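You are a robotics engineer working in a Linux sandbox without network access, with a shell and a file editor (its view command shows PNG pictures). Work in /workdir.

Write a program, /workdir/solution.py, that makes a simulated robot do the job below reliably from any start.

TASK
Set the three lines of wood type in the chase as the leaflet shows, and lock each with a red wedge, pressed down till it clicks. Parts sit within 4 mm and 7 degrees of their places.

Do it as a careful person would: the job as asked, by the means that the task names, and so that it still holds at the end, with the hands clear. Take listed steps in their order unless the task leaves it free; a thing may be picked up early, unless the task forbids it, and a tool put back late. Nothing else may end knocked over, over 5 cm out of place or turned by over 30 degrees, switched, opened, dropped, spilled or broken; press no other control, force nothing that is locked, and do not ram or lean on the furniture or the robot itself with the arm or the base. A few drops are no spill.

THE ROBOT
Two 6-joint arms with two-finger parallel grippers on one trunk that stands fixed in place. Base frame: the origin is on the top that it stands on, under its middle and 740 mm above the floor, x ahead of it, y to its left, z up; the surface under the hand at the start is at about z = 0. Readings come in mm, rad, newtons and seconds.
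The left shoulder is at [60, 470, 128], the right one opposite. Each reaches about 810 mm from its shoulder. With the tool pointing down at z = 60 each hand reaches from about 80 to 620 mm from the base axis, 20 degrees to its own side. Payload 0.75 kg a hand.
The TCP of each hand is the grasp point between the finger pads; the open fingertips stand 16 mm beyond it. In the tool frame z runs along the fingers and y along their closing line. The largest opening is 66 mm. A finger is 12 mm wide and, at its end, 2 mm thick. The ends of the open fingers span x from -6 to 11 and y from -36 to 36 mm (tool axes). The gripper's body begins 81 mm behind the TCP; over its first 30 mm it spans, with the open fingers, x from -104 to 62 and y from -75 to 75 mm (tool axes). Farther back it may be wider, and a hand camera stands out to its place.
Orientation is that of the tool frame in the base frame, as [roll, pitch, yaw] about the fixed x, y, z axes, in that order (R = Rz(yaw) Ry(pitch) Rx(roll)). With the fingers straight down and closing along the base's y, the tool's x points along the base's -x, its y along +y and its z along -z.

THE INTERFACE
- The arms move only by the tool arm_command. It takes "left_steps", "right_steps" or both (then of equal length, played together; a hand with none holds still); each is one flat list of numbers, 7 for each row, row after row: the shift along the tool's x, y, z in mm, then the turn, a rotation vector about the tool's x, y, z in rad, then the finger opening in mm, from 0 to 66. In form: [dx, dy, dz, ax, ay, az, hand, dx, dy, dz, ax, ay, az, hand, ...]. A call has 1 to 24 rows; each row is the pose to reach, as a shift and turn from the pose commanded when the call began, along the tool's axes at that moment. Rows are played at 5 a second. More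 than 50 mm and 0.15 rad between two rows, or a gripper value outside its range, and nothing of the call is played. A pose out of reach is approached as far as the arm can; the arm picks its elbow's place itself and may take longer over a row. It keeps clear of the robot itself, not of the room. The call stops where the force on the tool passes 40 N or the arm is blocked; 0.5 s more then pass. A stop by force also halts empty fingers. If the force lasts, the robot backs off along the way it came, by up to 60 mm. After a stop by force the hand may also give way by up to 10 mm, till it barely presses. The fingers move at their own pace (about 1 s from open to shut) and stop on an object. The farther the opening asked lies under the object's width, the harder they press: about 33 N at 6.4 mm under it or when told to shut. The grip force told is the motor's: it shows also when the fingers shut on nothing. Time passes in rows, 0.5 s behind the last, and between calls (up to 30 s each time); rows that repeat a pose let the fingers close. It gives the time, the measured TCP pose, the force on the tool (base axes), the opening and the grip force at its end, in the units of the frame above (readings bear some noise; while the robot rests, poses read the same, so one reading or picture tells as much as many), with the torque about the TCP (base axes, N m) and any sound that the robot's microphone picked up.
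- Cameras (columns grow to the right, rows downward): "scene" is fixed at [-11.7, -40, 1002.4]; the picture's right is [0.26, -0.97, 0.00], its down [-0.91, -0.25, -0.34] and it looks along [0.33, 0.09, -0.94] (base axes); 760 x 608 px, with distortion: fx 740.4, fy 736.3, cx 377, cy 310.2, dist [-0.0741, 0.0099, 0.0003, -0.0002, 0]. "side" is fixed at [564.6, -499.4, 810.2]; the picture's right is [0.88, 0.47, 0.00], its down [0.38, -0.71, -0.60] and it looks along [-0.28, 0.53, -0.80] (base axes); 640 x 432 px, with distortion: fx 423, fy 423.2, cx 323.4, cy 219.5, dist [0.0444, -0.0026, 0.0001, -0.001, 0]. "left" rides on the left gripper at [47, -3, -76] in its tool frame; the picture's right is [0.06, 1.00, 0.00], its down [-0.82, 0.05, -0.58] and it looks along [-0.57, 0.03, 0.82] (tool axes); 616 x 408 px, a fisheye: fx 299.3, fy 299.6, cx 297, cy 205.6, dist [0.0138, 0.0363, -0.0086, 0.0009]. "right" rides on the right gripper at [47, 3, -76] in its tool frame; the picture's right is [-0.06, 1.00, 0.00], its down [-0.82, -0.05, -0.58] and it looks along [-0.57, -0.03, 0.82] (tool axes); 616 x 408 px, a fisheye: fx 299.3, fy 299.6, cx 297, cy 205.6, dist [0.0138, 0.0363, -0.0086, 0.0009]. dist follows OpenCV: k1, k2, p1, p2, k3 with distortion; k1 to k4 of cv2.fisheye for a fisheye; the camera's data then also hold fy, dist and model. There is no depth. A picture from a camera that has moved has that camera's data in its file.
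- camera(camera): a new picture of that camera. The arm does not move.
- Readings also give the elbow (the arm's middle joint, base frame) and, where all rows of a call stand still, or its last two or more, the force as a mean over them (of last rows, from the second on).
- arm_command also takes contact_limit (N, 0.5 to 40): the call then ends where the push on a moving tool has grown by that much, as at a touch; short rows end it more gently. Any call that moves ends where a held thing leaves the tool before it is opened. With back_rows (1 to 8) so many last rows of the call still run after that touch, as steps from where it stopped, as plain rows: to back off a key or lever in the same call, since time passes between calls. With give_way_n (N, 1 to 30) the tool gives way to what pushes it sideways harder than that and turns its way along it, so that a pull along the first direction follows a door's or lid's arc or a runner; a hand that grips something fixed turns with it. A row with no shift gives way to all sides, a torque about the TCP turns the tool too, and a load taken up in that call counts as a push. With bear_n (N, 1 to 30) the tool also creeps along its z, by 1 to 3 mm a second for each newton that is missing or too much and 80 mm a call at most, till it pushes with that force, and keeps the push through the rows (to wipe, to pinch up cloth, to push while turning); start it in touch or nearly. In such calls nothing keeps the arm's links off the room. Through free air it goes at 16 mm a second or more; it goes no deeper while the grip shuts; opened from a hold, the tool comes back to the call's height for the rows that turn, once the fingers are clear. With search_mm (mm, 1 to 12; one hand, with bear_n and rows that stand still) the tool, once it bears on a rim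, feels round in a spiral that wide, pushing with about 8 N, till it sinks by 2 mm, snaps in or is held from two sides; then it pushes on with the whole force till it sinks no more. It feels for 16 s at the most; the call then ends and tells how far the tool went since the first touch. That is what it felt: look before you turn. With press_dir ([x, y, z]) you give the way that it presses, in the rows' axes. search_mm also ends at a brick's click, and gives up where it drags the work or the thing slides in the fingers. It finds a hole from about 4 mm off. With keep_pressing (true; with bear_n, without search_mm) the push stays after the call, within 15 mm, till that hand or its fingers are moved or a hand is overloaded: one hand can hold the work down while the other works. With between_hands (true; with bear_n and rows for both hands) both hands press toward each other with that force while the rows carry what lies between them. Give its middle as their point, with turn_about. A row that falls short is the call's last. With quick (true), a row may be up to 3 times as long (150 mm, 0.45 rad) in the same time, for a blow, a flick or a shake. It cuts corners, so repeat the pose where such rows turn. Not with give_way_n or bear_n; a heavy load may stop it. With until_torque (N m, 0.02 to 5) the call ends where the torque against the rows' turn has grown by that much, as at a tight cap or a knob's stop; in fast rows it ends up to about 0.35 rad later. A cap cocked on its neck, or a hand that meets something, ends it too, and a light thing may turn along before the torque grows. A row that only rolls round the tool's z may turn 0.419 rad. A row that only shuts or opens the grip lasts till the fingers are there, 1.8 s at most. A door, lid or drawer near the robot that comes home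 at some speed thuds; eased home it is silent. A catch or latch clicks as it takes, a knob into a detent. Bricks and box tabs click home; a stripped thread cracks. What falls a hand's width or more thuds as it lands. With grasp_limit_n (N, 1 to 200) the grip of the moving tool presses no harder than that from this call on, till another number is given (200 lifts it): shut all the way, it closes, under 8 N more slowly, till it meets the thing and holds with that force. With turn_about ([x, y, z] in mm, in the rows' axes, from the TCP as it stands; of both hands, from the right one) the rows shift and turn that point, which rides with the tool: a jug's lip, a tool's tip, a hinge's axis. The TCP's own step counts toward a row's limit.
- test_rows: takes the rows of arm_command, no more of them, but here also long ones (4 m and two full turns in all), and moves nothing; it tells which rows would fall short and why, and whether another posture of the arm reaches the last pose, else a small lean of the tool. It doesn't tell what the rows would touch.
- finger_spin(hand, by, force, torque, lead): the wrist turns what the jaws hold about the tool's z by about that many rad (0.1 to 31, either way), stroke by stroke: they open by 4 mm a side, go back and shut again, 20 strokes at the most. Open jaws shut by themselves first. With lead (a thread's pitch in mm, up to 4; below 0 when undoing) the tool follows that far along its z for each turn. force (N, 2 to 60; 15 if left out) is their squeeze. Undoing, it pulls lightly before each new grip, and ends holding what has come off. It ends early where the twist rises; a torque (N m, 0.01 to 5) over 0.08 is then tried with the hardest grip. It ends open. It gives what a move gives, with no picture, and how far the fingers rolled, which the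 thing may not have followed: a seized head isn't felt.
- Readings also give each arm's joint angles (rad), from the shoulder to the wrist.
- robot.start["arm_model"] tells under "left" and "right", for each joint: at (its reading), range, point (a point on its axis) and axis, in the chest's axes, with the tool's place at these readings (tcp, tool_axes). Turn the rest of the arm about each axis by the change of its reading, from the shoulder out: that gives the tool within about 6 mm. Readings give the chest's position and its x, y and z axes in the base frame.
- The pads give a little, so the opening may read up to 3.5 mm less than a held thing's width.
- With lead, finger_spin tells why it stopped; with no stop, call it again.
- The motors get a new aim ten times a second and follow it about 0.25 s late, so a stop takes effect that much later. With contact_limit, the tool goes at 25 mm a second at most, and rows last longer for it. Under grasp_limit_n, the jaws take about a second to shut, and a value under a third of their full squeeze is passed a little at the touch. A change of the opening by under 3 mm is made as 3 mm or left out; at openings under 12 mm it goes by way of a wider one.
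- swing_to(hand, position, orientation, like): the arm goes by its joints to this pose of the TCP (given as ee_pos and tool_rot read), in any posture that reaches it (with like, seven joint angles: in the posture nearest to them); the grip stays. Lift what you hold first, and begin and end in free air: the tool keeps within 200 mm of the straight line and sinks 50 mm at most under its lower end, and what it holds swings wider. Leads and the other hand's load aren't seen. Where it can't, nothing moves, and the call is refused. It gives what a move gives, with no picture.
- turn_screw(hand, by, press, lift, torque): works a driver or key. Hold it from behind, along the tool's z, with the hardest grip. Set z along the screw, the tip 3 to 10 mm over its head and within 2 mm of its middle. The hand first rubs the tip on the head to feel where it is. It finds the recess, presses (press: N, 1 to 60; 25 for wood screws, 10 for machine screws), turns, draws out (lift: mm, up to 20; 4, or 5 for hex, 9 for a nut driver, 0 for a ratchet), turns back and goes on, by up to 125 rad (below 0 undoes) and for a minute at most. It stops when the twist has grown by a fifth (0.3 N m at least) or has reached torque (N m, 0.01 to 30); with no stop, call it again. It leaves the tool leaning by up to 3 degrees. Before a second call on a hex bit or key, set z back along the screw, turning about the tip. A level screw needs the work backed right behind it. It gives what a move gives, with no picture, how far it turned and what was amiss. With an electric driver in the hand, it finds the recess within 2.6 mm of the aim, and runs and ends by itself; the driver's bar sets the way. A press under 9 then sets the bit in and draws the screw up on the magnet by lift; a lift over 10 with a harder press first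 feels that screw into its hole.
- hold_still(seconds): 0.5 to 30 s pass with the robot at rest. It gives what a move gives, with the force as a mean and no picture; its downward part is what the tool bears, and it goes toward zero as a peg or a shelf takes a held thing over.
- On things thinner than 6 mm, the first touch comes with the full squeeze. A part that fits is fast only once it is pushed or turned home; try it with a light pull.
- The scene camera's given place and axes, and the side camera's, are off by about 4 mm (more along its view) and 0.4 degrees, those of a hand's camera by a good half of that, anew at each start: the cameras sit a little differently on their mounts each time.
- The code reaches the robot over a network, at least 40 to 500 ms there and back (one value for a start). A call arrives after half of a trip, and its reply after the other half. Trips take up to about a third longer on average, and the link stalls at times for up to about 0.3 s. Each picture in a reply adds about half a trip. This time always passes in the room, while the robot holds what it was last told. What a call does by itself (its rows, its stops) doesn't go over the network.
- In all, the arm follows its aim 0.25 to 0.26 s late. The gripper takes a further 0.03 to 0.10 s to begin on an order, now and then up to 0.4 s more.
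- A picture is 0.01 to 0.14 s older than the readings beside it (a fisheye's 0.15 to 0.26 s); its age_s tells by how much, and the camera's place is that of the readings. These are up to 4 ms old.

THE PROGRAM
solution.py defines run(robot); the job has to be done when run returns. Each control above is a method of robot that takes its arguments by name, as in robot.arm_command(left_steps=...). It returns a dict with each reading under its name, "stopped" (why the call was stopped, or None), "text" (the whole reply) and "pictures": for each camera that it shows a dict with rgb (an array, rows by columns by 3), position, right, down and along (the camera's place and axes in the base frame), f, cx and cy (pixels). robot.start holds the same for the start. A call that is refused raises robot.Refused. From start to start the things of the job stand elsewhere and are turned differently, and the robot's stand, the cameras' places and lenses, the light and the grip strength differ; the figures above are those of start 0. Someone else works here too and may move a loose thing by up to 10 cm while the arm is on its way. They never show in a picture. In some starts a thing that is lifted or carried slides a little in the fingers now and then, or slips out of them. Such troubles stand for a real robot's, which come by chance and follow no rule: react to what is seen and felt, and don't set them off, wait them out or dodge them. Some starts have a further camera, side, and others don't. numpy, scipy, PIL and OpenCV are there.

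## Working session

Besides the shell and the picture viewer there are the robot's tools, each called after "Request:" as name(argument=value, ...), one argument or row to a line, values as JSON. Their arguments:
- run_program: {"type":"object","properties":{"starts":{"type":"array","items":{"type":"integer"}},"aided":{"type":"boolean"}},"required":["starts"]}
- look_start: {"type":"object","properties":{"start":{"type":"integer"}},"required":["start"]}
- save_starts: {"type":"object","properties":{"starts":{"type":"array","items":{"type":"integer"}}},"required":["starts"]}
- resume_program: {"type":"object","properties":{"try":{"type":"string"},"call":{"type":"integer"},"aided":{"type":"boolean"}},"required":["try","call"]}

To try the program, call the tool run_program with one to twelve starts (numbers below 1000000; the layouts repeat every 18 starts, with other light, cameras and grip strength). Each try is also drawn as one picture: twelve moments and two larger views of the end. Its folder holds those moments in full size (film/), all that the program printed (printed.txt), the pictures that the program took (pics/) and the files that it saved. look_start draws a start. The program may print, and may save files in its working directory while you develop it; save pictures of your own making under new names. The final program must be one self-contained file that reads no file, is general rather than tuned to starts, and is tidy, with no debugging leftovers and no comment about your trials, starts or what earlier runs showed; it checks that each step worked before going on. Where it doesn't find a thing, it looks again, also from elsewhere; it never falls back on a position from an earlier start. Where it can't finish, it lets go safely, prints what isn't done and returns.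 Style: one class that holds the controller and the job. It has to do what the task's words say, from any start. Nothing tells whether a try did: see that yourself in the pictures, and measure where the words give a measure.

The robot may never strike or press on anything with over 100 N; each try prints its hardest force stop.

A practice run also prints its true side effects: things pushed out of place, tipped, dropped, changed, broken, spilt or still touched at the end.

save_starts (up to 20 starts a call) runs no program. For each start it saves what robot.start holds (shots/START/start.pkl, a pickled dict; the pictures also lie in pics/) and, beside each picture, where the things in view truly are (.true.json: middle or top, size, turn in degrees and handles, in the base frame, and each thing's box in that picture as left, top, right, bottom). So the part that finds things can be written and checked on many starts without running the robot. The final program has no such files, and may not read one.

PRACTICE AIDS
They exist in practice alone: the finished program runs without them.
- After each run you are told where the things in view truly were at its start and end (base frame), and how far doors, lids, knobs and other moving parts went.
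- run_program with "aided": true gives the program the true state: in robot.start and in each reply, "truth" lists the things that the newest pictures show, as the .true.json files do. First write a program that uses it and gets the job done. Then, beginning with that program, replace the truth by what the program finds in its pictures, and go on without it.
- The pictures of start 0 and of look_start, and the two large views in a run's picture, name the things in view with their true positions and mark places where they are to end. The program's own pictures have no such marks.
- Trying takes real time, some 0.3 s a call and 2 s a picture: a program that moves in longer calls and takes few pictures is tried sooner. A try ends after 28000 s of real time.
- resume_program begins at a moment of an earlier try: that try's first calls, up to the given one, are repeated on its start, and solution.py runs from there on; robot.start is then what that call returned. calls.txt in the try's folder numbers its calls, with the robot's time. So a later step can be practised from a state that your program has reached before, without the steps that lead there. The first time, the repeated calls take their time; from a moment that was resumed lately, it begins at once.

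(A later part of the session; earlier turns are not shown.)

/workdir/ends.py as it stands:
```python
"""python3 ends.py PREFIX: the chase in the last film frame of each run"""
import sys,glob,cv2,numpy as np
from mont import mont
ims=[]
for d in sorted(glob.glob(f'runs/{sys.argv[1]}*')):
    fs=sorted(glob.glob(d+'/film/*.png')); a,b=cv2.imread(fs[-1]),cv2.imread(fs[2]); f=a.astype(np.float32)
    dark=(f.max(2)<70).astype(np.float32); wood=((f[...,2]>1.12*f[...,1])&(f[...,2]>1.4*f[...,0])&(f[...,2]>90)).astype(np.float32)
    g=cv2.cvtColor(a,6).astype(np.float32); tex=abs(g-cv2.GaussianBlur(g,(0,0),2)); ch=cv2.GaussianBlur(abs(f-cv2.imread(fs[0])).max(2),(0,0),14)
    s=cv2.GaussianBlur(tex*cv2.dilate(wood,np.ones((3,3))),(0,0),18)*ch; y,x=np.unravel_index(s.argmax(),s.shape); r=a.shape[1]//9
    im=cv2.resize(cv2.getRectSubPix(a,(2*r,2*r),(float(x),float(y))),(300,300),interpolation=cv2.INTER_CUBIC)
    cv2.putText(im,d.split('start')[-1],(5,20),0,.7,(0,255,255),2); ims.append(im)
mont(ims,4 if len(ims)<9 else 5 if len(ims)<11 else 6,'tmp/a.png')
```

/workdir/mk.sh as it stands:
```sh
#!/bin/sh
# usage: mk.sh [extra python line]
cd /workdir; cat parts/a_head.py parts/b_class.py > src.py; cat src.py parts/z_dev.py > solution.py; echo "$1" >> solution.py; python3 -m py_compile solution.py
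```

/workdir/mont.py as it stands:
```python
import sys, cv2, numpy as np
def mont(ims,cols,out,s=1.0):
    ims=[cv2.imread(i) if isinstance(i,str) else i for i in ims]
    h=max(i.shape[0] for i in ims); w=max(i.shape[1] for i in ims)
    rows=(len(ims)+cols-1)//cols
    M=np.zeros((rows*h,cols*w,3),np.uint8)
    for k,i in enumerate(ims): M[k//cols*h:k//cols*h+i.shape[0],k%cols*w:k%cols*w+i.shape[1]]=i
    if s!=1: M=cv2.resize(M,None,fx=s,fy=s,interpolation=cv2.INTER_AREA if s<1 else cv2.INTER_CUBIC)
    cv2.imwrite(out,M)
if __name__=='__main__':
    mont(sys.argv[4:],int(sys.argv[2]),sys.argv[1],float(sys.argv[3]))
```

Request:
run_program(
  starts=[180,181,182,183,184,185,5021,73110,400004,912345],
)

```text
start 180: the program ran to its end; ended at 1233 s after 620 calls; force stops 0; side effects: none; picture: runs/027_start180/film.png
truly, at the start (base frame, mm): type chase middle [276.0, 37.0, 7.0], turned 164.0 degrees; letter t block middle [456.0, -178.0, 18.0], turned -80.0 degrees; letter e block middle [414.0, 253.0, 18.0], turned 174.0 degrees; letter a block middle [294.0, -324.0, 18.0], turned 56.0 degrees; letter r block middle [425.0, 329.0, 18.0], turned -155.0 degrees; leaf ornament middle [303.0, 314.0, 18.0], turned 90.0 degrees; flower ornament middle [317.0, -216.0, 18.0], turned -174.0 degrees; letter g block middle [361.0, 224.0, 18.0], turned 120.0 degrees; letter l block middle [510.0, 321.0, 12.0], turned 173.0 degrees; letter u block middle [277.0, -140.0, 18.0], turned 159.0 degrees; letter e block middle [415.0, -250.0, 18.0], turned -5.0 degrees; letter c block middle [434.0, -309.0, 18.0], turned -84.0 degrees; letter r block middle [388.0, -191.0, 18.0], turned -178.0 degrees; letter e block middle [299.0, 203.0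, 18.0], turned 171.0 degrees; letter a block middle [456.0, 265.0, 18.0], turned 108.0 degrees; letter t block middle [356.0, 266.0, 18.0], turned -89.0 degrees
truly, at the end (base frame, mm): type chase middle [276.0, 37.0, 7.0], turned 164.0 degrees; letter t block middle [312.0, 77.0, 17.0], turned 164.0 degrees; letter e block middle [222.0, 1.0, 17.0], turned 164.0 degrees; letter a block middle [291.0, 83.0, 17.0], turned 164.0 degrees; letter r block middle [248.0, 95.0, 17.0], turned 164.0 degrees; leaf ornament middle [297.0, -21.0, 17.0], turned 164.0 degrees; flower ornament middle [225.0, 51.0, 17.0], turned 165.0 degrees; letter g block middle [257.0, 42.0, 17.0], turned 165.0 degrees; letter l block middle [278.0, 36.0, 17.0], turned 165.0 degrees; letter u block middle [299.0, 30.0, 17.0], turned 165.0 degrees; letter e block middle [270.0, 90.0, 17.0], turned 164.0 degrees; letter c block middle [227.0, 101.0, 17.0], turned 164.0 degrees; letter r block middle [265.0, -12.0, 17.0], turned 165.0 degrees; letter e block middle [321.0, 24.0, 17.0], turned 165.0 degrees; letter a block middle [243.0, -6.0, 17.0], turned 164.0 degrees; letter t block middle [201.0, 7.0, 17.0], turned 164.0 degrees

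start 181: the program ran to its end; ended at 1068 s after 508 calls; force stops 0; side effects: none; picture: runs/027_start181/film.png
truly, at the start (base frame, mm): type chase middle [389.0, 10.0, 7.0], turned 2.0 degrees; letter t block middle [296.0, -136.0, 18.0], turned -19.0 degrees; letter e block middle [451.0, 382.0, 18.0], turned -25.0 degrees; letter a block middle [432.0, -181.0, 18.0], turned 175.0 degrees; letter r block middle [360.0, 386.0, 18.0], turned -81.0 degrees; leaf ornament middle [298.0, 378.0, 18.0], turned -92.0 degrees; flower ornament middle [380.0, -292.0, 18.0], turned -55.0 degrees; letter g block middle [431.0, 275.0, 18.0], turned -6.0 degrees; letter l block middle [278.0, 269.0, 18.0], turned -89.0 degrees; letter u block middle [433.0, -139.0, 18.0], turned -94.0 degrees; letter e block middle [435.0, -255.0, 18.0], turned -84.0 degrees; letter c block middle [439.0, -318.0, 18.0], turned -70.0 degrees; letter r block middle [285.0, -305.0, 18.0], turned 19.0 degrees; letter e block middle [236.0, 149.0, 12.0], turned -96.0 degrees; letter a block middle [267.0, 219.0, 18.0], turned 108.0 degrees; letter t block middle [389.0, 254.0, 18.0], turned -155.0 degrees
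truly, at the end (base frame, mm): type chase middle [389.0, 10.0, 7.0], turned 2.0 degrees; letter t block middle [367.0, -39.0, 17.0], turned 2.0 degrees; letter e block middle [430.0, 61.0, 17.0], turned 2.0 degrees; letter a block middle [389.0, -38.0, 17.0], turned 2.0 degrees; letter r block middle [386.0, 60.0, 17.0], turned 2.0 degrees; leaf ornament middle [353.0, 58.0, 17.0], turned 2.0 degrees; flower ornament middle [442.0, 12.0, 17.0], turned 2.0 degrees; letter g block middle [409.0, 11.0, 17.0], turned 2.0 degrees; letter l block middle [387.0, 10.0, 17.0], turned 2.0 degrees; letter u block middle [365.0, 10.0, 17.0], turned 2.0 degrees; letter e block middle [343.0, 10.0, 17.0], turned 2.0 degrees; letter c block middle [455.0, -36.0, 17.0], turned 2.0 degrees; letter r block middle [433.0, -37.0, 17.0], turned 2.0 degrees; letter e block middle [345.0, -41.0, 17.0], turned 2.0 degrees; letter a block middle [408.0, 61.0, 17.0], turned 2.0 degrees; letter t block middle [452.0, 61.0, 17.0], turned 2.0 degrees

start 182: the program ran to its end; ended at 1171 s after 552 calls; force stops 0; side effects: none; picture: runs/027_start182/film.png
truly, at the start (base frame, mm): type chase middle [311.0, 33.0, 7.0], turned 94.0 degrees; letter t block middle [421.0, -188.0, 18.0], turned -94.0 degrees; letter e block middle [422.0, 380.0, 18.0], turned -172.0 degrees; letter a block middle [319.0, -307.0, 18.0], turned -87.0 degrees; letter r block middle [368.0, 370.0, 18.0], turned -138.0 degrees; leaf ornament middle [288.0, 380.0, 18.0], turned -5.0 degrees; flower ornament middle [368.0, -222.0, 18.0], turned 66.0 degrees; letter g block middle [369.0, 202.0, 18.0], turned -162.0 degrees; letter l block middle [281.0, 265.0, 18.0], turned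 -90.0 degrees; letter u block middle [416.0, -129.0, 18.0], turned -90.0 degrees; letter e block middle [378.0, -287.0, 18.0], turned -53.0 degrees; letter c block middle [427.0, -298.0, 18.0], turned -81.0 degrees; letter r block middle [271.0, -136.0, 18.0], turned -83.0 degrees; letter e block middle [226.0, 159.0, 12.0], turned -116.0 degrees; letter a block middle [458.0, 260.0, 18.0], turned -47.0 degrees; letter t block middle [369.0, 271.0, 18.0], turned -88.0 degrees
truly, at the end (base frame, mm): type chase middle [310.0, 36.0, 7.0], turned 94.0 degrees; letter t block middle [361.0, 15.0, 17.0], turned 94.0 degrees; letter e block middle [258.0, 74.0, 17.0], turned 94.0 degrees; letter a block middle [260.0, 52.0, 17.0], turned 94.0 degrees; letter r block middle [261.0, 30.0, 17.0], turned 94.0 degrees; leaf ornament middle [263.0, -4.0, 17.0], turned 93.0 degrees; flower ornament middle [307.0, 88.0, 17.0], turned 94.0 degrees; letter g block middle [308.0, 55.0, 17.0], turned 94.0 degrees; letter l block middle [310.0, 33.0, 17.0], turned 94.0 degrees; letter u block middle [311.0, 11.0, 17.0], turned 94.0 degrees; letter e block middle [362.0, -7.0, 17.0], turned 94.0 degrees; letter c block middle [355.0, 103.0, 17.0], turned 94.0 degrees; letter r block middle [357.0, 81.0, 17.0], turned 94.0 degrees; letter e block middle [358.0, 59.0, 17.0], turned 94.0 degrees; letter a block middle [360.0, 37.0, 17.0], turned 94.0 degrees; letter t block middle [257.0, 96.0, 17.0], turned 94.0 degrees

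start 183: the program ran to its end; ended at 1078 s after 545 calls; force stops 0; side effects: none; picture: runs/027_start183/film.png
truly, at the start (base frame, mm): type chase middle [393.0, -68.0, 7.0], turned -86.0 degrees; letter t block middle [434.0, -298.0, 18.0], turned -97.0 degrees; letter e block middle [437.0, 279.0, 18.0], turned -90.0 degrees; letter a block middle [410.0, -252.0, 18.0], turned 8.0 degrees; letter r block middle [392.0, 275.0, 18.0], turned 137.0 degrees; leaf ornament middle [288.0, 279.0, 18.0], turned -5.0 degrees; flower ornament middle [289.0, -269.0, 18.0], turned -56.0 degrees; letter g block middle [461.0, 229.0, 18.0], turned 132.0 degrees; letter l block middle [301.0, 229.0, 18.0], turned -119.0 degrees; letter u block middle [307.0, -424.0, 18.0], turned 30.0 degrees; letter e block middle [404.0, -462.0, 12.0], turned 92.0 degrees; letter c block middle [347.0, -354.0, 18.0], turned -83.0 degrees; letter r block middle [425.0, -354.0, 18.0], turned 178.0 degrees; letter e block middle [337.0, 100.0, 18.0], turned -153.0 degrees; letter a block middle [283.0, 172.0, 18.0], turned -82.0 degrees; letter t block middle [455.0, 182.0, 18.0], turned 99.0 degrees
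truly, at the end (base frame, mm): type chase middle [393.0, -68.0, 7.0], turned -86.0 degrees; letter t block middle [446.0, -129.0, 17.0], turned -86.0 degrees; letter e block middle [341.0, -26.0, 17.0], turned -86.0 degrees; letter a block middle [444.0, -85.0, 17.0], turned -86.0 degrees; letter r block middle [347.0, -114.0, 17.0], turned -86.0 degrees; leaf ornament middle [439.0, -30.0, 17.0], turned -86.0 degrees; flower ornament middle [396.0, -121.0, 17.0], turned -86.0 degrees; letter g block middle [394.0, -88.0, 17.0], turned -86.0 degrees; letter l block middle [393.0, -66.0, 17.0], turned -86.0 degrees; letter u block middle [391.0, -44.0, 17.0], turned -86.0 degrees; letter e block middle [446.0, -107.0, 17.0], turned -86.0 degrees; letter c block middle [349.0, -136.0, 17.0], turned -86.0 degrees; letter r block middle [442.0, -63.0, 17.0], turned -86.0 degrees; letter e block middle [345.0, -92.0, 17.0], turned -86.0 degrees; letter a block middle [344.0, -70.0, 17.0], turned -86.0 degrees; letter t block middle [342.0, -48.0, 17.0], turned -86.0 degrees

start 184: the program ran to its end; ended at 1140 s after 559 calls; force stops 0; side effects: none; picture: runs/027_start184/film.png
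truly, at the start (base frame, mm): type chase middle [375.0, 20.0, 7.0], turned -81.0 degrees; letter t block middle [253.0, -324.0, 18.0], turned 152.0 degrees; letter e block middle [349.0, 364.0, 18.0], turned -44.0 degrees; letter a block middle [426.0, -333.0, 18.0], turned 151.0 degrees; letter r block middle [399.0, 334.0, 18.0], turned -175.0 degrees; leaf ornament middle [288.0, 379.0, 18.0], turned -5.0 degrees; flower ornament middle [346.0, -257.0, 18.0], turned 6.0 degrees; letter g block middle [506.0, 288.0, 12.0], turned 7.0 degrees; letter l block middle [289.0, 214.0, 18.0], turned 127.0 degrees; letter u block middle [274.0, -262.0, 18.0], turned -136.0 degrees; letter e block middle [422.0, -260.0, 18.0], turned -87.0 degrees; letter c block middle [410.0, -157.0, 18.0], turned -48.0 degrees; letter r block middle [280.0, -136.0, 18.0], turned -89.0 degrees; letter e block middle [313.0, 265.0, 18.0], turned 165.0 degrees; letter a block middle [452.0, 261.0, 18.0], turned 130.0 degrees; letter t block middle [460.0, 357.0, 18.0], turned 1.0 degrees
truly, at the end (base frame, mm): type chase middle [376.0, 20.0, 7.0], turned -81.0 degrees; letter t block middle [434.0, -36.0, 17.0], turned -81.0 degrees; letter e block middle [368.0, 65.0, 17.0], turned -81.0 degrees; letter a block middle [428.0, 8.0, 17.0], turned -81.0 degrees; letter r block middle [424.0, 30.0, 17.0], turned -81.0 degrees; leaf ornament middle [419.0, 63.0, 17.0], turned -81.0 degrees; flower ornament middle [383.0, -33.0, 17.0], turned -81.0 degrees; letter g block middle [379.0, 0.0, 17.0], turned -81.0 degrees; letter l block middle [376.0, 22.0, 17.0], turned -81.0 degrees; letter u block middle [371.0, 44.0, 17.0], turned -81.0 degrees; letter e block middle [431.0, -14.0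, 17.0], turned -81.0 degrees; letter c block middle [336.0, -51.0, 17.0], turned -81.0 degrees; letter r block middle [333.0, -30.0, 17.0], turned -81.0 degrees; letter e block middle [320.0, 57.0, 17.0], turned -81.0 degrees; letter a block middle [327.0, 14.0, 17.0], turned -81.0 degrees; letter t block middle [323.0, 36.0, 17.0], turned -81.0 degrees

start 185: the program ran to its end; ended at 1120 s after 564 calls; force stops 0; side effects: none; picture: runs/027_start185/film.png
truly, at the start (base frame, mm): type chase middle [364.0, -56.0, 7.0], turned 176.0 degrees; letter t block middle [373.0, -283.0, 18.0], turned -75.0 degrees; letter e block middle [461.0, 251.0, 18.0], turned 70.0 degrees; letter a block middle [304.0, -342.0, 18.0], turned 148.0 degrees; letter r block middle [299.0, 221.0, 18.0], turned -42.0 degrees; leaf ornament middle [288.0, 279.0, 18.0], turned -5.0 degrees; flower ornament middle [289.0, -294.0, 18.0], turned -1.0 degrees; letter g block middle [384.0, 180.0, 18.0], turned -69.0 degrees; letter l block middle [328.0, 167.0, 18.0], turned -143.0 degrees; letter u block middle [433.0, -239.0, 18.0], turned -94.0 degrees; letter e block middle [300.0, -411.0, 18.0], turned 168.0 degrees; letter c block middle [432.0, -351.0, 18.0], turned -118.0 degrees; letter r block middle [303.0, -239.0, 18.0], turned 170.0 degrees; letter e block middle [261.0, 92.0, 18.0], turned 163.0 degrees; letter a block middle [431.0, 167.0, 18.0], turned -99.0 degrees; letter t block middle [303.0, 112.0, 18.0], turned -90.0 degrees
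truly, at the end (base frame, mm): type chase middle [365.0, -56.0, 7.0], turned 176.0 degrees; letter t block middle [297.0, -101.0, 17.0], turned 176.0 degrees; letter e block middle [348.0, -4.0, 17.0], turned 176.0 degrees; letter a block middle [341.0, -104.0, 17.0], turned 176.0 degrees; letter r block middle [326.0, -4.0, 17.0], turned 176.0 degrees; leaf ornament middle [396.0, -107.0, 17.0], turned 176.0 degrees; flower ornament middle [312.0, -52.0, 17.0], turned 176.0 degrees; letter g block middle [345.0, -54.0, 17.0], turned 176.0 degrees; letter l block middle [367.0, -56.0, 17.0], turned 176.0 degrees; letter u block middle [389.0, -57.0, 17.0], turned 176.0 degrees; letter e block middle [411.0, -58.0, 17.0], turned 176.0 degrees; letter c block middle [304.0, -3.0, 17.0], turned 176.0 degrees; letter r block middle [363.0, -105.0, 17.0], turned 176.0 degrees; letter e block middle [414.0, -9.0, 17.0], turned 177.0 degrees; letter a block middle [370.0, -6.0, 17.0], turned 176.0 degrees; letter t block middle [392.0, -8.0, 17.0], turned 177.0 degrees

start 5021: the program ran to its end; ended at 1149 s after 546 calls; force stops 0; side effects: none; picture: runs/027_start5021/film.png
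truly, at the start (base frame, mm): type chase middle [307.0, 43.0, 7.0], turned 171.0 degrees; letter t block middle [458.0, -201.0, 18.0], turned 152.0 degrees; letter e block middle [460.0, 398.0, 18.0], turned 22.0 degrees; letter a block middle [284.0, -215.0, 18.0], turned 50.0 degrees; letter r block middle [305.0, 215.0, 18.0], turned 111.0 degrees; leaf ornament middle [288.0, 380.0, 18.0], turned -5.0 degrees; flower ornament middle [357.0, -243.0, 18.0], turned 109.0 degrees; letter g block middle [343.0, 367.0, 18.0], turned -96.0 degrees; letter l block middle [281.0, 265.0, 18.0], turned -90.0 degrees; letter u block middle [433.0, -139.0, 18.0], turned -93.0 degrees; letter e block middle [447.0, -306.0, 18.0], turned -97.0 degrees; letter c block middle [383.0, -320.0, 18.0], turned 162.0 degrees; letter r block middle [271.0, -166.0, 18.0], turned 171.0 degrees; letter e block middle [347.0, 265.0, 18.0], turned -111.0 degrees; letter a block middle [427.0, 277.0, 18.0], turned -69.0 degrees; letter t block middle [328.0, 431.0, 12.0], turned -90.0 degrees
truly, at the end (base frame, mm): type chase middle [308.0, 43.0, 7.0], turned 171.0 degrees; letter t block middle [237.0, 3.0, 17.0], turned 171.0 degrees; letter e block middle [296.0, 95.0, 17.0], turned 171.0 degrees; letter a block middle [280.0, -3.0, 17.0], turned 171.0 degrees; letter r block middle [274.0, 99.0, 17.0], turned 171.0 degrees; leaf ornament middle [335.0, -11.0, 17.0], turned 171.0 degrees; flower ornament middle [256.0, 52.0, 17.0], turned -9.0 degrees; letter g block middle [288.0, 46.0, 17.0], turned 171.0 degrees; letter l block middle [310.0, 43.0, 17.0], turned 171.0 degrees; letter u block middle [332.0, 39.0, 17.0], turned 172.0 degrees; letter e block middle [362.0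, 84.0, 17.0], turned 171.0 degrees; letter c block middle [252.0, 102.0, 17.0], turned 171.0 degrees; letter r block middle [302.0, -6.0, 17.0], turned 171.0 degrees; letter e block middle [354.0, 36.0, 17.0], turned 171.0 degrees; letter a block middle [317.0, 91.0, 17.0], turned 171.0 degrees; letter t block middle [339.0, 88.0, 17.0], turned 171.0 degrees

start 73110: the program ran to its end; ended at 3045 s after 1208 calls; force stops 0; side effects: none; picture: runs/027_start73110/film.png
truly, at the start (base frame, mm): type chase middle [351.0, 47.0, 7.0], turned 85.0 degrees; letter t block middle [461.0, -209.0, 18.0], turned -84.0 degrees; letter e block middle [332.0, 282.0, 18.0], turned 100.0 degrees; letter a block middle [294.0, -180.0, 18.0], turned -12.0 degrees; letter r block middle [364.0, 381.0, 18.0], turned -82.0 degrees; leaf ornament middle [288.0, 379.0, 18.0], turned -5.0 degrees; flower ornament middle [406.0, -204.0, 18.0], turned -26.0 degrees; letter g block middle [375.0, 255.0, 18.0], turned 5.0 degrees; letter l block middle [281.0, 265.0, 18.0], turned -90.0 degrees; letter u block middle [340.0, -201.0, 18.0], turned 108.0 degrees; letter e block middle [265.0, -128.0, 18.0], turned 57.0 degrees; letter c block middle [450.0, -318.0, 18.0], turned -161.0 degrees; letter r block middle [288.0, -241.0, 18.0], turned 11.0 degrees; letter e block middle [434.0, 319.0, 18.0], turned 41.0 degrees; letter a block middle [434.0, 240.0, 18.0], turned -71.0 degrees; letter t block middle [305.0, 204.0, 18.0], turned 118.0 degrees
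truly, at the end (base frame, mm): type chase middle [350.0, 48.0, 7.0], turned 85.0 degrees; letter t block middle [398.0, 20.0, 17.0], turned 85.0 degrees; letter e block middle [305.0, 94.0, 17.0], turned 85.0 degrees; letter a block middle [399.0, 42.0, 17.0], turned 85.0 degrees; letter r block middle [301.0, 50.0, 17.0], turned 85.0 degrees; leaf ornament middle [299.0, 17.0, 17.0], turned 85.0 degrees; flower ornament middle [355.0, 101.0, 17.0], turned -95.0 degrees; letter g block middle [352.0, 68.0, 17.0], turned 85.0 degrees; letter l block middle [350.0, 46.0, 17.0], turned 85.0 degrees; letter u block middle [348.0, 24.0, 17.0], turned 85.0 degrees; letter e block middle [401.0, 64.0, 17.0], turned 85.0 degrees; letter c block middle [405.0, 108.0, 17.0], turned 85.0 degrees; letter r block middle [403.0, 86.0, 17.0], turned 85.0 degrees; letter e block middle [347.0, 2.0, 17.0], turned 85.0 degrees; letter a block middle [303.0, 72.0, 17.0], turned 85.0 degrees; letter t block middle [307.0, 116.0, 17.0], turned 85.0 degrees
Stopped: the fingers missed the wedge
Not done: the wedge of line 3.

start 400004: the program ran to its end; ended at 974 s after 491 calls; force stops 0; side effects: none; picture: runs/027_start400004/film.png
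truly, at the start (base frame, mm): type chase middle [260.0, 36.0, 7.0], turned 79.0 degrees; letter t block middle [286.0, -136.0, 18.0], turned 114.0 degrees; letter e block middle [279.0, 229.0, 18.0], turned -123.0 degrees; letter a block middle [364.0, -193.0, 18.0], turned -98.0 degrees; letter r block middle [355.0, 390.0, 18.0], turned -80.0 degrees; leaf ornament middle [279.0, 386.0, 18.0], turned -4.0 degrees; flower ornament middle [454.0, -307.0, 18.0], turned 12.0 degrees; letter g block middle [397.0, 324.0, 18.0], turned 2.0 degrees; letter l block middle [453.0, 403.0, 18.0], turned 145.0 degrees; letter u block middle [433.0, -139.0, 18.0], turned -93.0 degrees; letter e block middle [372.0, -238.0, 18.0], turned -141.0 degrees; letter c block middle [293.0, -286.0, 18.0], turned -158.0 degrees; letter r block middle [259.0, -205.0, 18.0], turned -133.0 degrees; letter e block middle [350.0, 201.0, 18.0], turned 83.0 degrees; letter a block middle [438.0, 278.0, 18.0], turned -166.0 degrees; letter t block middle [351.0, 274.0, 18.0], turned -87.0 degrees
truly, at the end (base frame, mm): type chase middle [259.0, 38.0, 7.0], turned 79.0 degrees; letter t block middle [303.0, 5.0, 17.0], turned 79.0 degrees; letter e block middle [312.0, 48.0, 17.0], turned 79.0 degrees; letter a block middle [307.0, 26.0, 17.0], turned 79.0 degrees; letter r block middle [210.0, 46.0, 17.0], turned 79.0 degrees; leaf ornament middle [204.0, 13.0, 17.0], turned 79.0 degrees; flower ornament middle [270.0, 90.0, 17.0], turned 79.0 degrees; letter g block middle [263.0, 57.0, 17.0], turned 79.0 degrees; letter l block middle [259.0, 36.0, 17.0], turned 79.0 degrees; letter u block middle [255.0, 14.0, 17.0], turned 79.0 degrees; letter e block middle [299.0, -17.0, 17.0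], turned 79.0 degrees; letter c block middle [320.0, 91.0, 17.0], turned 79.0 degrees; letter r block middle [316.0, 69.0, 17.0], turned 79.0 degrees; letter e block middle [219.0, 89.0, 17.0], turned 79.0 degrees; letter a block middle [215.0, 67.0, 17.0], turned 79.0 degrees; letter t block middle [223.0, 110.0, 17.0], turned 79.0 degrees

start 912345: the program ran to its end; ended at 1328 s after 549 calls; force stops 0; side effects: none; picture: runs/027_start912345/film.png
truly, at the start (base frame, mm): type chase middle [297.0, 42.0, 7.0], turned -162.0 degrees; letter t block middle [418.0, -181.0, 18.0], turned 68.0 degrees; letter e block middle [409.0, 333.0, 18.0], turned -31.0 degrees; letter a block middle [363.0, -194.0, 18.0], turned -98.0 degrees; letter r block middle [345.0, 395.0, 18.0], turned 2.0 degrees; leaf ornament middle [288.0, 379.0, 18.0], turned -5.0 degrees; flower ornament middle [359.0, -256.0, 18.0], turned 9.0 degrees; letter g block middle [303.0, 219.0, 18.0], turned -135.0 degrees; letter l block middle [281.0, 265.0, 18.0], turned -90.0 degrees; letter u block middle [452.0, -124.0, 18.0], turned -165.0 degrees; letter e block middle [454.0, -265.0, 18.0], turned -73.0 degrees; letter c block middle [408.0, -289.0, 18.0], turned 4.0 degrees; letter r block middle [258.0, -276.0, 18.0], turned 66.0 degrees; letter e block middle [350.0, 210.0, 18.0], turned -86.0 degrees; letter a block middle [454.0, 250.0, 18.0], turned 108.0 degrees; letter t block middle [332.0, 266.0, 18.0], turned 107.0 degrees
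truly, at the end (base frame, mm): type chase middle [297.0, 42.0, 7.0], turned -162.0 degrees; letter t block middle [251.0, -24.0, 17.0], turned -162.0 degrees; letter e block middle [263.0, 84.0, 17.0], turned -163.0 degrees; letter a block middle [284.0, 90.0, 17.0], turned -163.0 degrees; letter r block middle [242.0, 77.0, 17.0], turned -163.0 degrees; leaf ornament middle [346.0, 5.0, 17.0], turned -162.0 degrees; flower ornament middle [247.0, 26.0, 17.0], turned 18.0 degrees; letter g block middle [278.0, 36.0, 17.0], turned -162.0 degrees; letter l block middle [299.0, 43.0, 17.0], turned -162.0 degrees; letter u block middle [320.0, 49.0, 17.0], turned -162.0 degrees; letter e block middle [327.0, 103.0, 17.0], turned -163.0 degrees; letter c block middle [221.0, 70.0, 17.0], turned -163.0 degrees; letter r block middle [314.0, -4.0, 17.0], turned -162.0 degrees; letter e block middle [341.0, 56.0, 17.0], turned -163.0 degrees; letter a block middle [293.0, -11.0, 17.0], turned -162.0 degrees; letter t block middle [305.0, 97.0, 17.0], turned -163.0 degrees
```

```bash
cd /workdir; python3 ends.py 027; cp tmp/a.png tmp/ends027.png; ls runs/027_start73110/film; ls runs/027_start73110/pics | grep png | tr '\n' ' ' | sed 's/.png//g; s/_right/r/g; s/_left/l/g'; cat parts/z_dev.py
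```

```text
00_0s.png
01_64s.png
02_151s.png
03_288s.png
04_564s.png
05_776s.png
06_964s.png
07_1332s.png
08_1828s.png
09_2253s.png
10_2636s.png
11_3045s.png
000l 000r 000_scene 000_side 004_scene 005_scene 006_scene 007r 011r 014r 018r 022r 026r 030r 034_scene 036r 039r 042r 044r 047r 050r 053r 055r 058r 062r 064_scene 065l 067l 070l 072l 076l 079l 083_scene 085l 088l 090l 093l 095l 098l 1003l 1005l 100l 1017l 1020l 1023l 1026l 102l 1031l 1033l 1042l 1047r 1052r 1054r 1057r 1059r 105l 1061r 1064r 1066r 1068r 1071r 1073r 1079r 107l 1082r 1088r 1090r 1092r 1094r 1098r 1100r 1103r 1105r 1108r 110l 1111r 1114r 1117r 1120r 1123r 1131r 1134r 1140r 1143r 1146r 1148r 114l 1152r 1158r 1160r 1162r 1164r 1167r 1169r 1171r 1173r 1176r 1179r 117l 1181r 1186r 1188r 1193r 1195r 1197r 1199r 1203r 1206r 1208r 1211r 1215r 1217r 1227r 1229r 1237r 1242r 1244r 1249l 124l 1258r 1260r 1262r 1265r 1267r 1269r 1271r 1273r 127l 131l 133l 141l 143l 149l 152l 160l 164l 171l 173l 180l 184l 190l 192l 199l 204r 209r 211r 215r 217r 225r 228r 230r 232r 241r 247r 249r 251r 257r 259r 261r 263r 272r 278r 284l 289r 295l 297l 302l 304l 306l 309l 316l 319l 324l 326l 334l 336l 341l 343l 353l 357r 360r 363r 365r 370r 372r 374r 376r 385r 391r 394r 397r 400r 404r 406r 411r 413r 416r 418r 428r 432r 438l 443l 445l 447l 449l 456l 461r 463r 468r 473r 479r 482r 487r 493r 498l 500l 502l 507l 512l 514l 521l 526r 530r 533r 535r 537r 542r 548r 554l 556l 559l 566l 568l 575l 579r 581r 590r 592r 594r 596r 604r 610r 616l 618l 623l 625l 632l 637r 639r 641r 643r 654r 656r 658r 660r 668r 674r 677r 683l 687l 689l 691l 693l 700l 703l 707l 709l 716l 722r 724r 730r 732r 734r 736r 745r 751r 756r 758r 764r 766r 768r 770r 779r 785r 789r 794r 797r 799r 805r 811r 816l 818l 828l 830l 838l 842r 844r 846r 851r 853r 855r 857r 865r 871r 877l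 879l 886l 888l 890l 892l 899l 903l 906l 908l 912l 915l 918l 921l 926l 932l 935l 939l 941l 948l 951l 957l 959l 966l 970l 973l 975l 978l 982l 987l 993l 998l 

# ================================ development wrapper ================================
import pickle as _pk, time as _tm, traceback as _tb
np.set_printoptions(precision=1, suppress=True, linewidth=220)
DEV = Record(log=[], truth=None, t=0, n=0, job=None, stop_after=99, verbose=True, lines=[], echo=False, drop=None, picks=0, faults={}, rng=None)
class _Rec:
    def __init__(s, robot):
        s.r = robot; s.start = robot.start; s.Refused = robot.Refused; s.keep('start', {}, robot.start)
    def keep(s, name, k, r):
        c = dict(r); c['pictures'] = {n: {a: b for a, b in p.items() if a != 'rgb'} for n, p in (r.get('pictures') or {}).items()}
        DEV.log.append((name, k, c)); DEV.n = len(DEV.log) - 1
        if r.get('truth'): DEV.truth = r['truth']
        DEV.t = r.get('time', DEV.t)
        if name == 'arm_command':
            DEV.last = r
            extra = [l for l in r['text'].split('\n') if not l.startswith(('left_', 'right_', 'time', 'chest', 'left joints', 'right joints', 'stops so far', 'stopped in'))]
            if r['stopped'] or extra: say('   !!', r['stopped'], extra)
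    def __getattr__(s, name):
        def f(**k):
            fall = name == 'arm_command' and DEV.drop is not None and any(a.held for a in DEV.job.arms)
            if fall:
                key = list(k)[0]; rows = np.reshape(k[key], (-1, 7)); fall = DEV.drop <= min(len(rows), 17)
                if fall:
                    last = rows[DEV.drop - 1]; k = {key: np.r_[rows[:DEV.drop], [last + (0, 0, 0, 0, 0, 0, 22)] * 3, [last] * 3].ravel().tolist()}; DEV.drop = None
                else: DEV.drop = max(DEV.drop - len(rows), 1)
            r = getattr(s.r, name)(**k)
            if fall: r['stopped'] = 'INJECTED drop'
            s.keep(name, k, r); return r
        return f
def say(*a):
    DEV.lines.append(' '.join(['[%d %.0fs]' % (DEV.n, DEV.t)] + [str(x) for x in a]))
    if DEV.echo: print(DEV.lines[-1])
def _deg(t): return np.r_[t[:3], np.degrees(t[3:])]
def _wrap(name, before=None, after=None):
    f = getattr(Typesetter, name)
    def g(self, *a, **k):
        if before: before(self, *a, **k)
        try: r = f(self, *a, **k)
        except RuntimeError as e:
            if not getattr(e, 'told', 0): say('   XX', name, e); e.told = 1
            raise
        if after: after(self, r, *a, **k)
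        return r
    setattr(Typesetter, name, g)
def _truth(job):
    if not DEV.truth: return
    ch = [t for t in DEV.truth if 'chase' in t['name']]
    if not ch: return
    G = flat(*ch[0]['centre'][:2], 0, np.radians(ch[0]['yaw'])) @ inv(job.place(job.chase)); out = []
    for p in job.parts:
        F = G @ job.place(p); ts = [t for t in DEV.truth if (' %s ' % p.kind.lower()) in ' ' + t['name'] and norm(F[:3, 3] - t['centre']) < 25]
        out.append('%s%s%s' % (p.kind, (np.r_[F[:3, 3] - ts[0]['centre'], (np.degrees(heading(F)) - ts[0]['yaw'] + 90) % 180 - 90]) if ts else '@' + str(F[:3, 3].round()), '%d%s' % (p.seen, 'L' * p.levelled)))
    say('map', ' '.join(out))
def _after_move(self, r, arm, *goals, **k):
    if DEV.verbose: say('    move', 'T' * k.get('touching', 0), 'err', -self.tip_error(arm, goals[-1]), 'F', np.array(DEV.last[arm.name + '_ft_force']), 'w', arm.width)
def _before_look(self, arm, *a, **k):
    DEV.pre = (self.place(arm.tool), self.between(arm.tool, self.chase), self.between(arm.tool, arm.held) if arm.held else None)
def _after_look(self, view, arm, *a, **k):
    if not DEV.verbose: return
    d = _deg(twist_of(DEV.pre[1] @ self.between(self.chase, arm.tool)))
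    say('    look', arm.name[0], 'chase' * bool(self.chase.sighted), ''.join(p.kind[0] for p in self.parts if p.sighted), 'miss:' + ''.join(p.kind[0] for p in self.parts if getattr(p, 'expected', 0) and not p.sighted), 'dtool', d,
        ('hand', _deg(twist_of(inv(DEV.pre[2]) @ self.between(arm.tool, arm.held)))) if arm.held else '')
def _after_insert(self, r, arm, slot, goal):
    o = inv(slot.frame) @ self.between(self.chase, slot.part)
    if o[0, 0] < 0: o = o @ spin(Z, np.pi)
    say('  placed', slot.kind, _deg(twist_of(o)), slot.part.sighted, 'chase', self.place(self.chase)[:2, 3], round(np.degrees(heading(self.place(self.chase))), 1))
def _before_fill(self, slot):
    if sum(s.done for s in self.slots) >= DEV.stop_after: self.slots = []; raise RuntimeError('dev stop')
    if not slot.done: say('FILL', slot.line, slot.kind)
def _lean(F): return round(np.degrees(np.arccos(min(1, -F[2, 2]))))
_wrap('move', after=_after_move); _wrap('look', _before_look, _after_look); _wrap('insert', after=_after_insert)
_wrap('fill', _before_fill); _wrap('advance'); _wrap('map_board_spots', after=lambda s, r, *a, **k: (_truth(s), say('parts', ' '.join(sorted(p.kind for p in s.parts)), 'leaflet', s.leaflet_y)))
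_wrap('swing', after=lambda s, r, arm, goal, *a: DEV.verbose and say('    travel', arm.name[0], goal[:3, 3].round(), 'err', -s.tip_error(arm, goal)))
_wrap('pick', lambda s, arm, part, grip: say('  pick', arm.name, part.kind, s.place(part)[:3, 3].round(), 'up %.1f' % s.place(part)[2, 2], 'lean', _lean(s.place(part) @ grip)),
      lambda s, r, arm, part, grip: say('  held w', arm.width, _deg(twist_of(inv(grip) @ s.between(part, arm.tool)))))
_wrap('put_down', lambda s, arm, goal: say('  put_down', goal[:3, 3].round(), 'up %.1f' % goal[2, 2], 'lean', _lean(s.tool_for(arm, goal))))
_wrap('audit', lambda s, slots: say('AUDIT'), lambda s, r, slots: say('audited', [x.kind for x in slots if not x.done], ' '.join('%s%s' % (x.kind, s.between(s.chase, x.part)[:3, 3] - x.frame[:3, 3]) for x in slots if x.part)))
_wrap('push_home', after=lambda s, r, arm, tool: say('  pushed', s.clicked, 'F', arm.force, 'err', -s.tip_error(arm, tool)))
_wrap('follow_chase', lambda s, arm: say('  follow_chase')); _wrap('lower')
_wrap('tour_round', lambda s, p: say('  lost', p.round())); _wrap('add_block', after=lambda s, r, v, c, kind, face, sigma: sigma is not s.STANDING and say('  fallen', kind, face[:3, 3], face[2, :3], s.parts[-1].kind, s.place(s.parts[-1])[:3, 3]))
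_wrap('see_outline', after=lambda s, r, v, c, p: say('  outline', p.kind, r, s.place(p)[:3, 3], s.place(p)[2, :3], round(np.degrees(heading(s.place(p))))))
_wrap('slide_chase', lambda s, arm, grip, goal: say('  slide', arm.name, s.place(s.chase)[:2, 3], goal[:2, 3], grip[:3, 3], _lean(grip)), lambda s, r, *a: say('  slid', s.place(s.chase)[:2, 3], round(np.degrees(heading(s.place(s.chase))), 1), s.chase.sighted))
def shove(dx, dy):
    """test only: the robot itself first slides the chase to a bad place"""
    f = Typesetter.prepare
    def g(s):
        f(s); home, rs = s.home, s.reaches_slots; s.home = shift(dx, dy, 0) @ s.place(s.chase); s.reaches_slots = lambda *a: False
        s.slide_chase(*s.plan_slide()); s.home, s.reaches_slots = home, rs
    Typesetter.prepare = g
_wrap('forget', lambda s, p: p.seen > 1 and say('   forget', p.kind, s.place(p)[:3, 3].round()))
_wrap('inspect', after=lambda s, r, w: say('  inspected', s.place(w)[:3, 3], 'z', s.place(w)[:3, 2], len(w.outlines)))
_wrap('calibrate', after=lambda s, r, arm: say('calibrated', arm.name, 'fingers', arm.finger_looks, 'mount', s.state[arm.camera.index][:3], 'off', s.state[arm.links.index][:6] * 1e3))
def _jolt(size):
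    a = DEV.rng.uniform(0, 6.3); return flat(size * np.cos(a), size * np.sin(a), 0, DEV.rng.uniform(-.2, .2))
def _fault(s, r, arm, part, grip):
    DEV.picks += 1; f = DEV.faults.get(DEV.picks)
    if part.kind == 'wedge': DEV.wedges = getattr(DEV, 'wedges', 0) + 1; f = DEV.faults.get(-DEV.wedges)
    if f: say('  FAULT', f, part.kind)
    if f == 'drop': DEV.drop = int(DEV.rng.integers(3, 30))
    if f == 'chase': j = _jolt(DEV.rng.uniform(8, 90)); s.chase.base = s.chase.base @ j; say('   by', j[:2, 3], heading(j) * 57)
    if f == 'slide': part.base = part.base @ nudge(DEV.rng.uniform(-1, 1, 6) * (5, 0, 4, 0, .3, 0))
    if f == 'tray':
        ps = [p for p in s.parts if p.parent is None and s.place(p)[1, 3] * arm.side > 0]
        if ps:
            c = shift(*np.mean([s.place(p)[:3, 3] for p in ps], 0)); j = _jolt(DEV.rng.uniform(15, 90)); say('   by', j[:2, 3], heading(j) * 57)
            for p in ps: p.base = c @ j @ inv(c) @ p.base
_wrap('pick', after=_fault)
def old_patch(job):
    if hasattr(job.chase, 'kind'): del job.chase.kind
    for a in job.arms: a.trust = .25; a.force = np.zeros(3)
    job.clicked = False
    import base64, zlib
    job.spots += list(SPOTS)
def run(robot):
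    t0 = _tm.process_time(); DEV.rng = np.random.default_rng(int(abs(sum(robot.start['left_ee_pos'])) * 10) + globals().get('SEED', 0))
    try:
        if 'RESUME' in globals():
            import base64, zlib
            DEV.job = Typesetter.__new__(Typesetter); vars(DEV.job).update(_pk.loads(zlib.decompress(base64.b64decode(RESUME)))); DEV.job.robot = _Rec(robot); DEV.job.prepare = lambda: None
            if 'patch' in globals(): patch(DEV.job)
        else: DEV.job = Typesetter(_Rec(robot))
        DEV.job.run()
    except Exception:
        print(_tb.format_exc())
    if DEV.job and DEV.job.chase: _truth(DEV.job)
    say('END done', sum(s.done for s in DEV.job.slots), 'cpu %.0f' % (_tm.process_time() - t0))
    print(DEV.lines[-1], 'troubles', sum(' XX ' in l for l in DEV.lines))
    if type(robot).__name__ not in ('Fake', 'F'): _pk.dump(DEV.log, open('log.pkl', 'wb')); open('dev.txt', 'w').write('\n'.join(DEV.lines) + '\n')
```

View /workdir/runs/027_start73110/film.png

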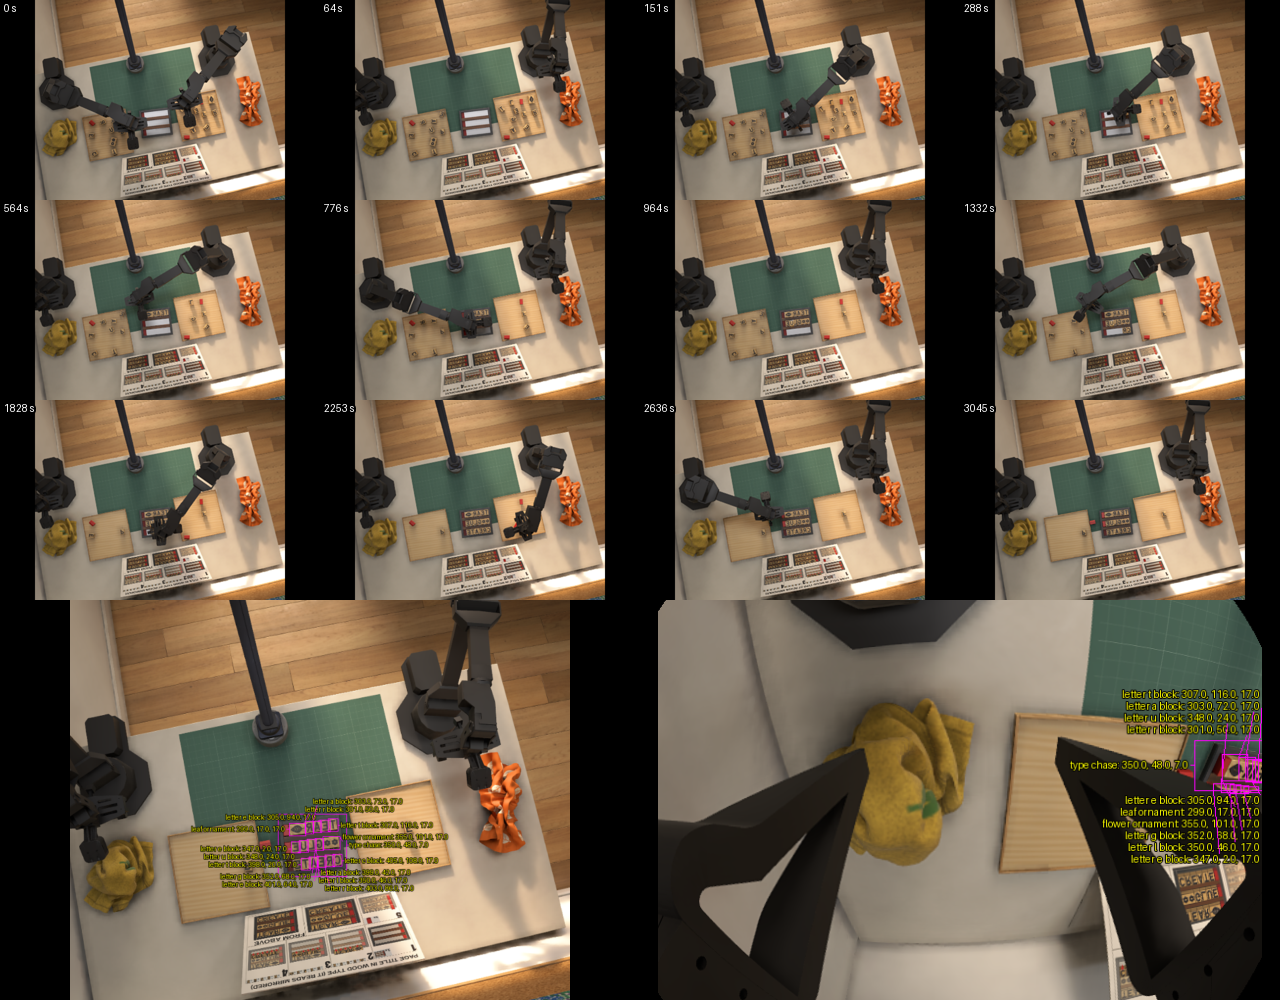

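```bash
cd /workdir
cat > tmp/m1.py <<'EOF'
import sys,cv2,glob
from mont import mont
d=glob.glob(f'runs/{sys.argv[1]}*')[0]; ims=[]
for i in sys.argv[2:]:
    f=glob.glob(f'{d}/pics/{int(i):03d}_*.png')[0]; im=cv2.imread(f)[:300,70:540].copy(); cv2.putText(im,i+f[-9:-4],(5,20),0,.7,(0,255,255),2); ims.append(im)
mont(ims,4 if len(ims)>9 else 3,'tmp/a.png')
EOF
cp tmp/m1.py m1.py; python3 m1.py 027_start73110 110 114 117 124 127 131 133 141 143 149 152 160
```

```text
(no output)
```

View /workdir/tmp/a.png

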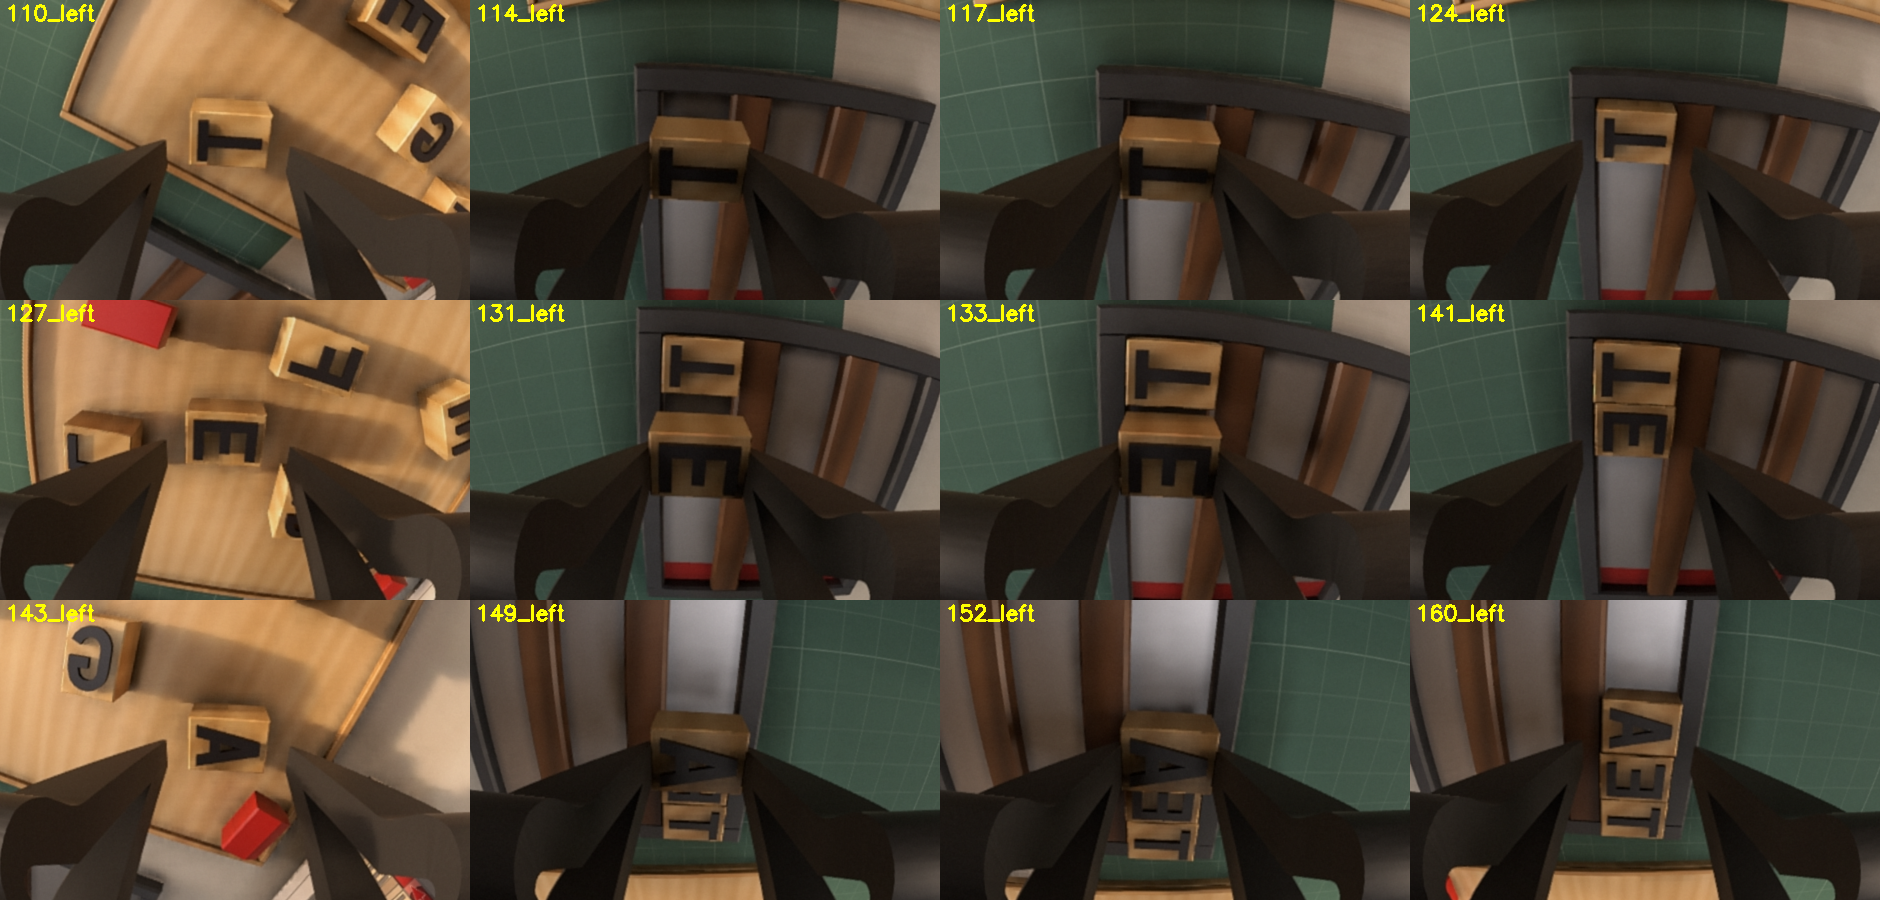

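```bash
cd /workdir; ./mk.sh ""; cat replay.py; cat tr.sh show.sh
```

```text
"""python3 replay.py RUN [own] : replays a logged run through solution.py (own: the run's own copy)"""
import sys, pickle, glob, cv2, numpy as np, importlib.util
class Done(BaseException): pass
def picfiles(d):
    lines=[l.split() for l in open(d+'/calls.txt') if l[0].isdigit()]; off=len(lines)-len(pickle.load(open(d+'/log.pkl','rb')))+1
    calls=[int(l[0])-off for l in lines if l[-1]=='camera' and int(l[0])>off]
    fs=sorted((f for f in glob.glob(d+'/pics/*.png') if '/000_' not in f),key=lambda f:int(f.split('/')[-1].split('_')[0]))
    return dict(zip(calls[::-1],fs[::-1]))
class Fake:
    replay=1
    class Refused(Exception): pass
    def __init__(s,run,until=None):
        s.dir=glob.glob(f'/workdir/runs/{run}*')[0]; s.L=pickle.load(open(s.dir+'/log.pkl','rb')); s.i=0; s.files=picfiles(s.dir); s.start=s.get(0); s.until=until
    def get(s,i):
        r=dict(s.L[i][2]); r['pictures']={n:dict(p,rgb=cv2.imread(s.files[i] if i else f'{s.dir}/pics/000_{n}.png' if glob.glob(f'{s.dir}/pics/000_{n}.png') else min(s.files.values()))[...,::-1].copy()) for n,p in r['pictures'].items()}
        return r
    def __getattr__(s,name):
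        def f(**k):
            s.i+=1
            if s.i>=len(s.L) or (s.until and s.i>s.until): raise Done('end')
            if s.L[s.i][0]!=name or set(k)!=set(s.L[s.i][1]): raise Done(f'diverged at {s.i}: {name} vs {s.L[s.i][0]}')
            return s.get(s.i)
        return f
def load(path):
    sp=importlib.util.spec_from_file_location('sol',path); m=importlib.util.module_from_spec(sp); sp.loader.exec_module(m); return m
def play(run,until=None,own=True,quiet=True,prep=None):
    f=Fake(run,until); m=load(f.dir+'/solution.py' if own else '/workdir/solution.py')
    m.DEV.echo=not quiet
    if quiet and not hasattr(m.DEV,'lines'): m.say=lambda *a:None
    if prep: prep(m)
    try: m.run(f)
    except Done as e: print(e)
    return m,m.DEV.job,f
if __name__=='__main__':
    play(sys.argv[1],own=len(sys.argv)>2,quiet=False)
#!/bin/sh
# tr.sh PREFIX: troubles of the runs
for d in /workdir/runs/$1*; do echo "== ${d##*/}"; grep -E "XX|!!|search|follow" $d/dev.txt | grep -v "heard: snap'\]$" | cut -c1-${2:-150} | head -${3:-20}; done
#!/bin/sh
awk -v a=$2 -v b=$3 '{n=substr($1,2)+0} n>=a&&n<=b' /workdir/runs/$1*/dev.txt | cut -c1-${4:-190}
```

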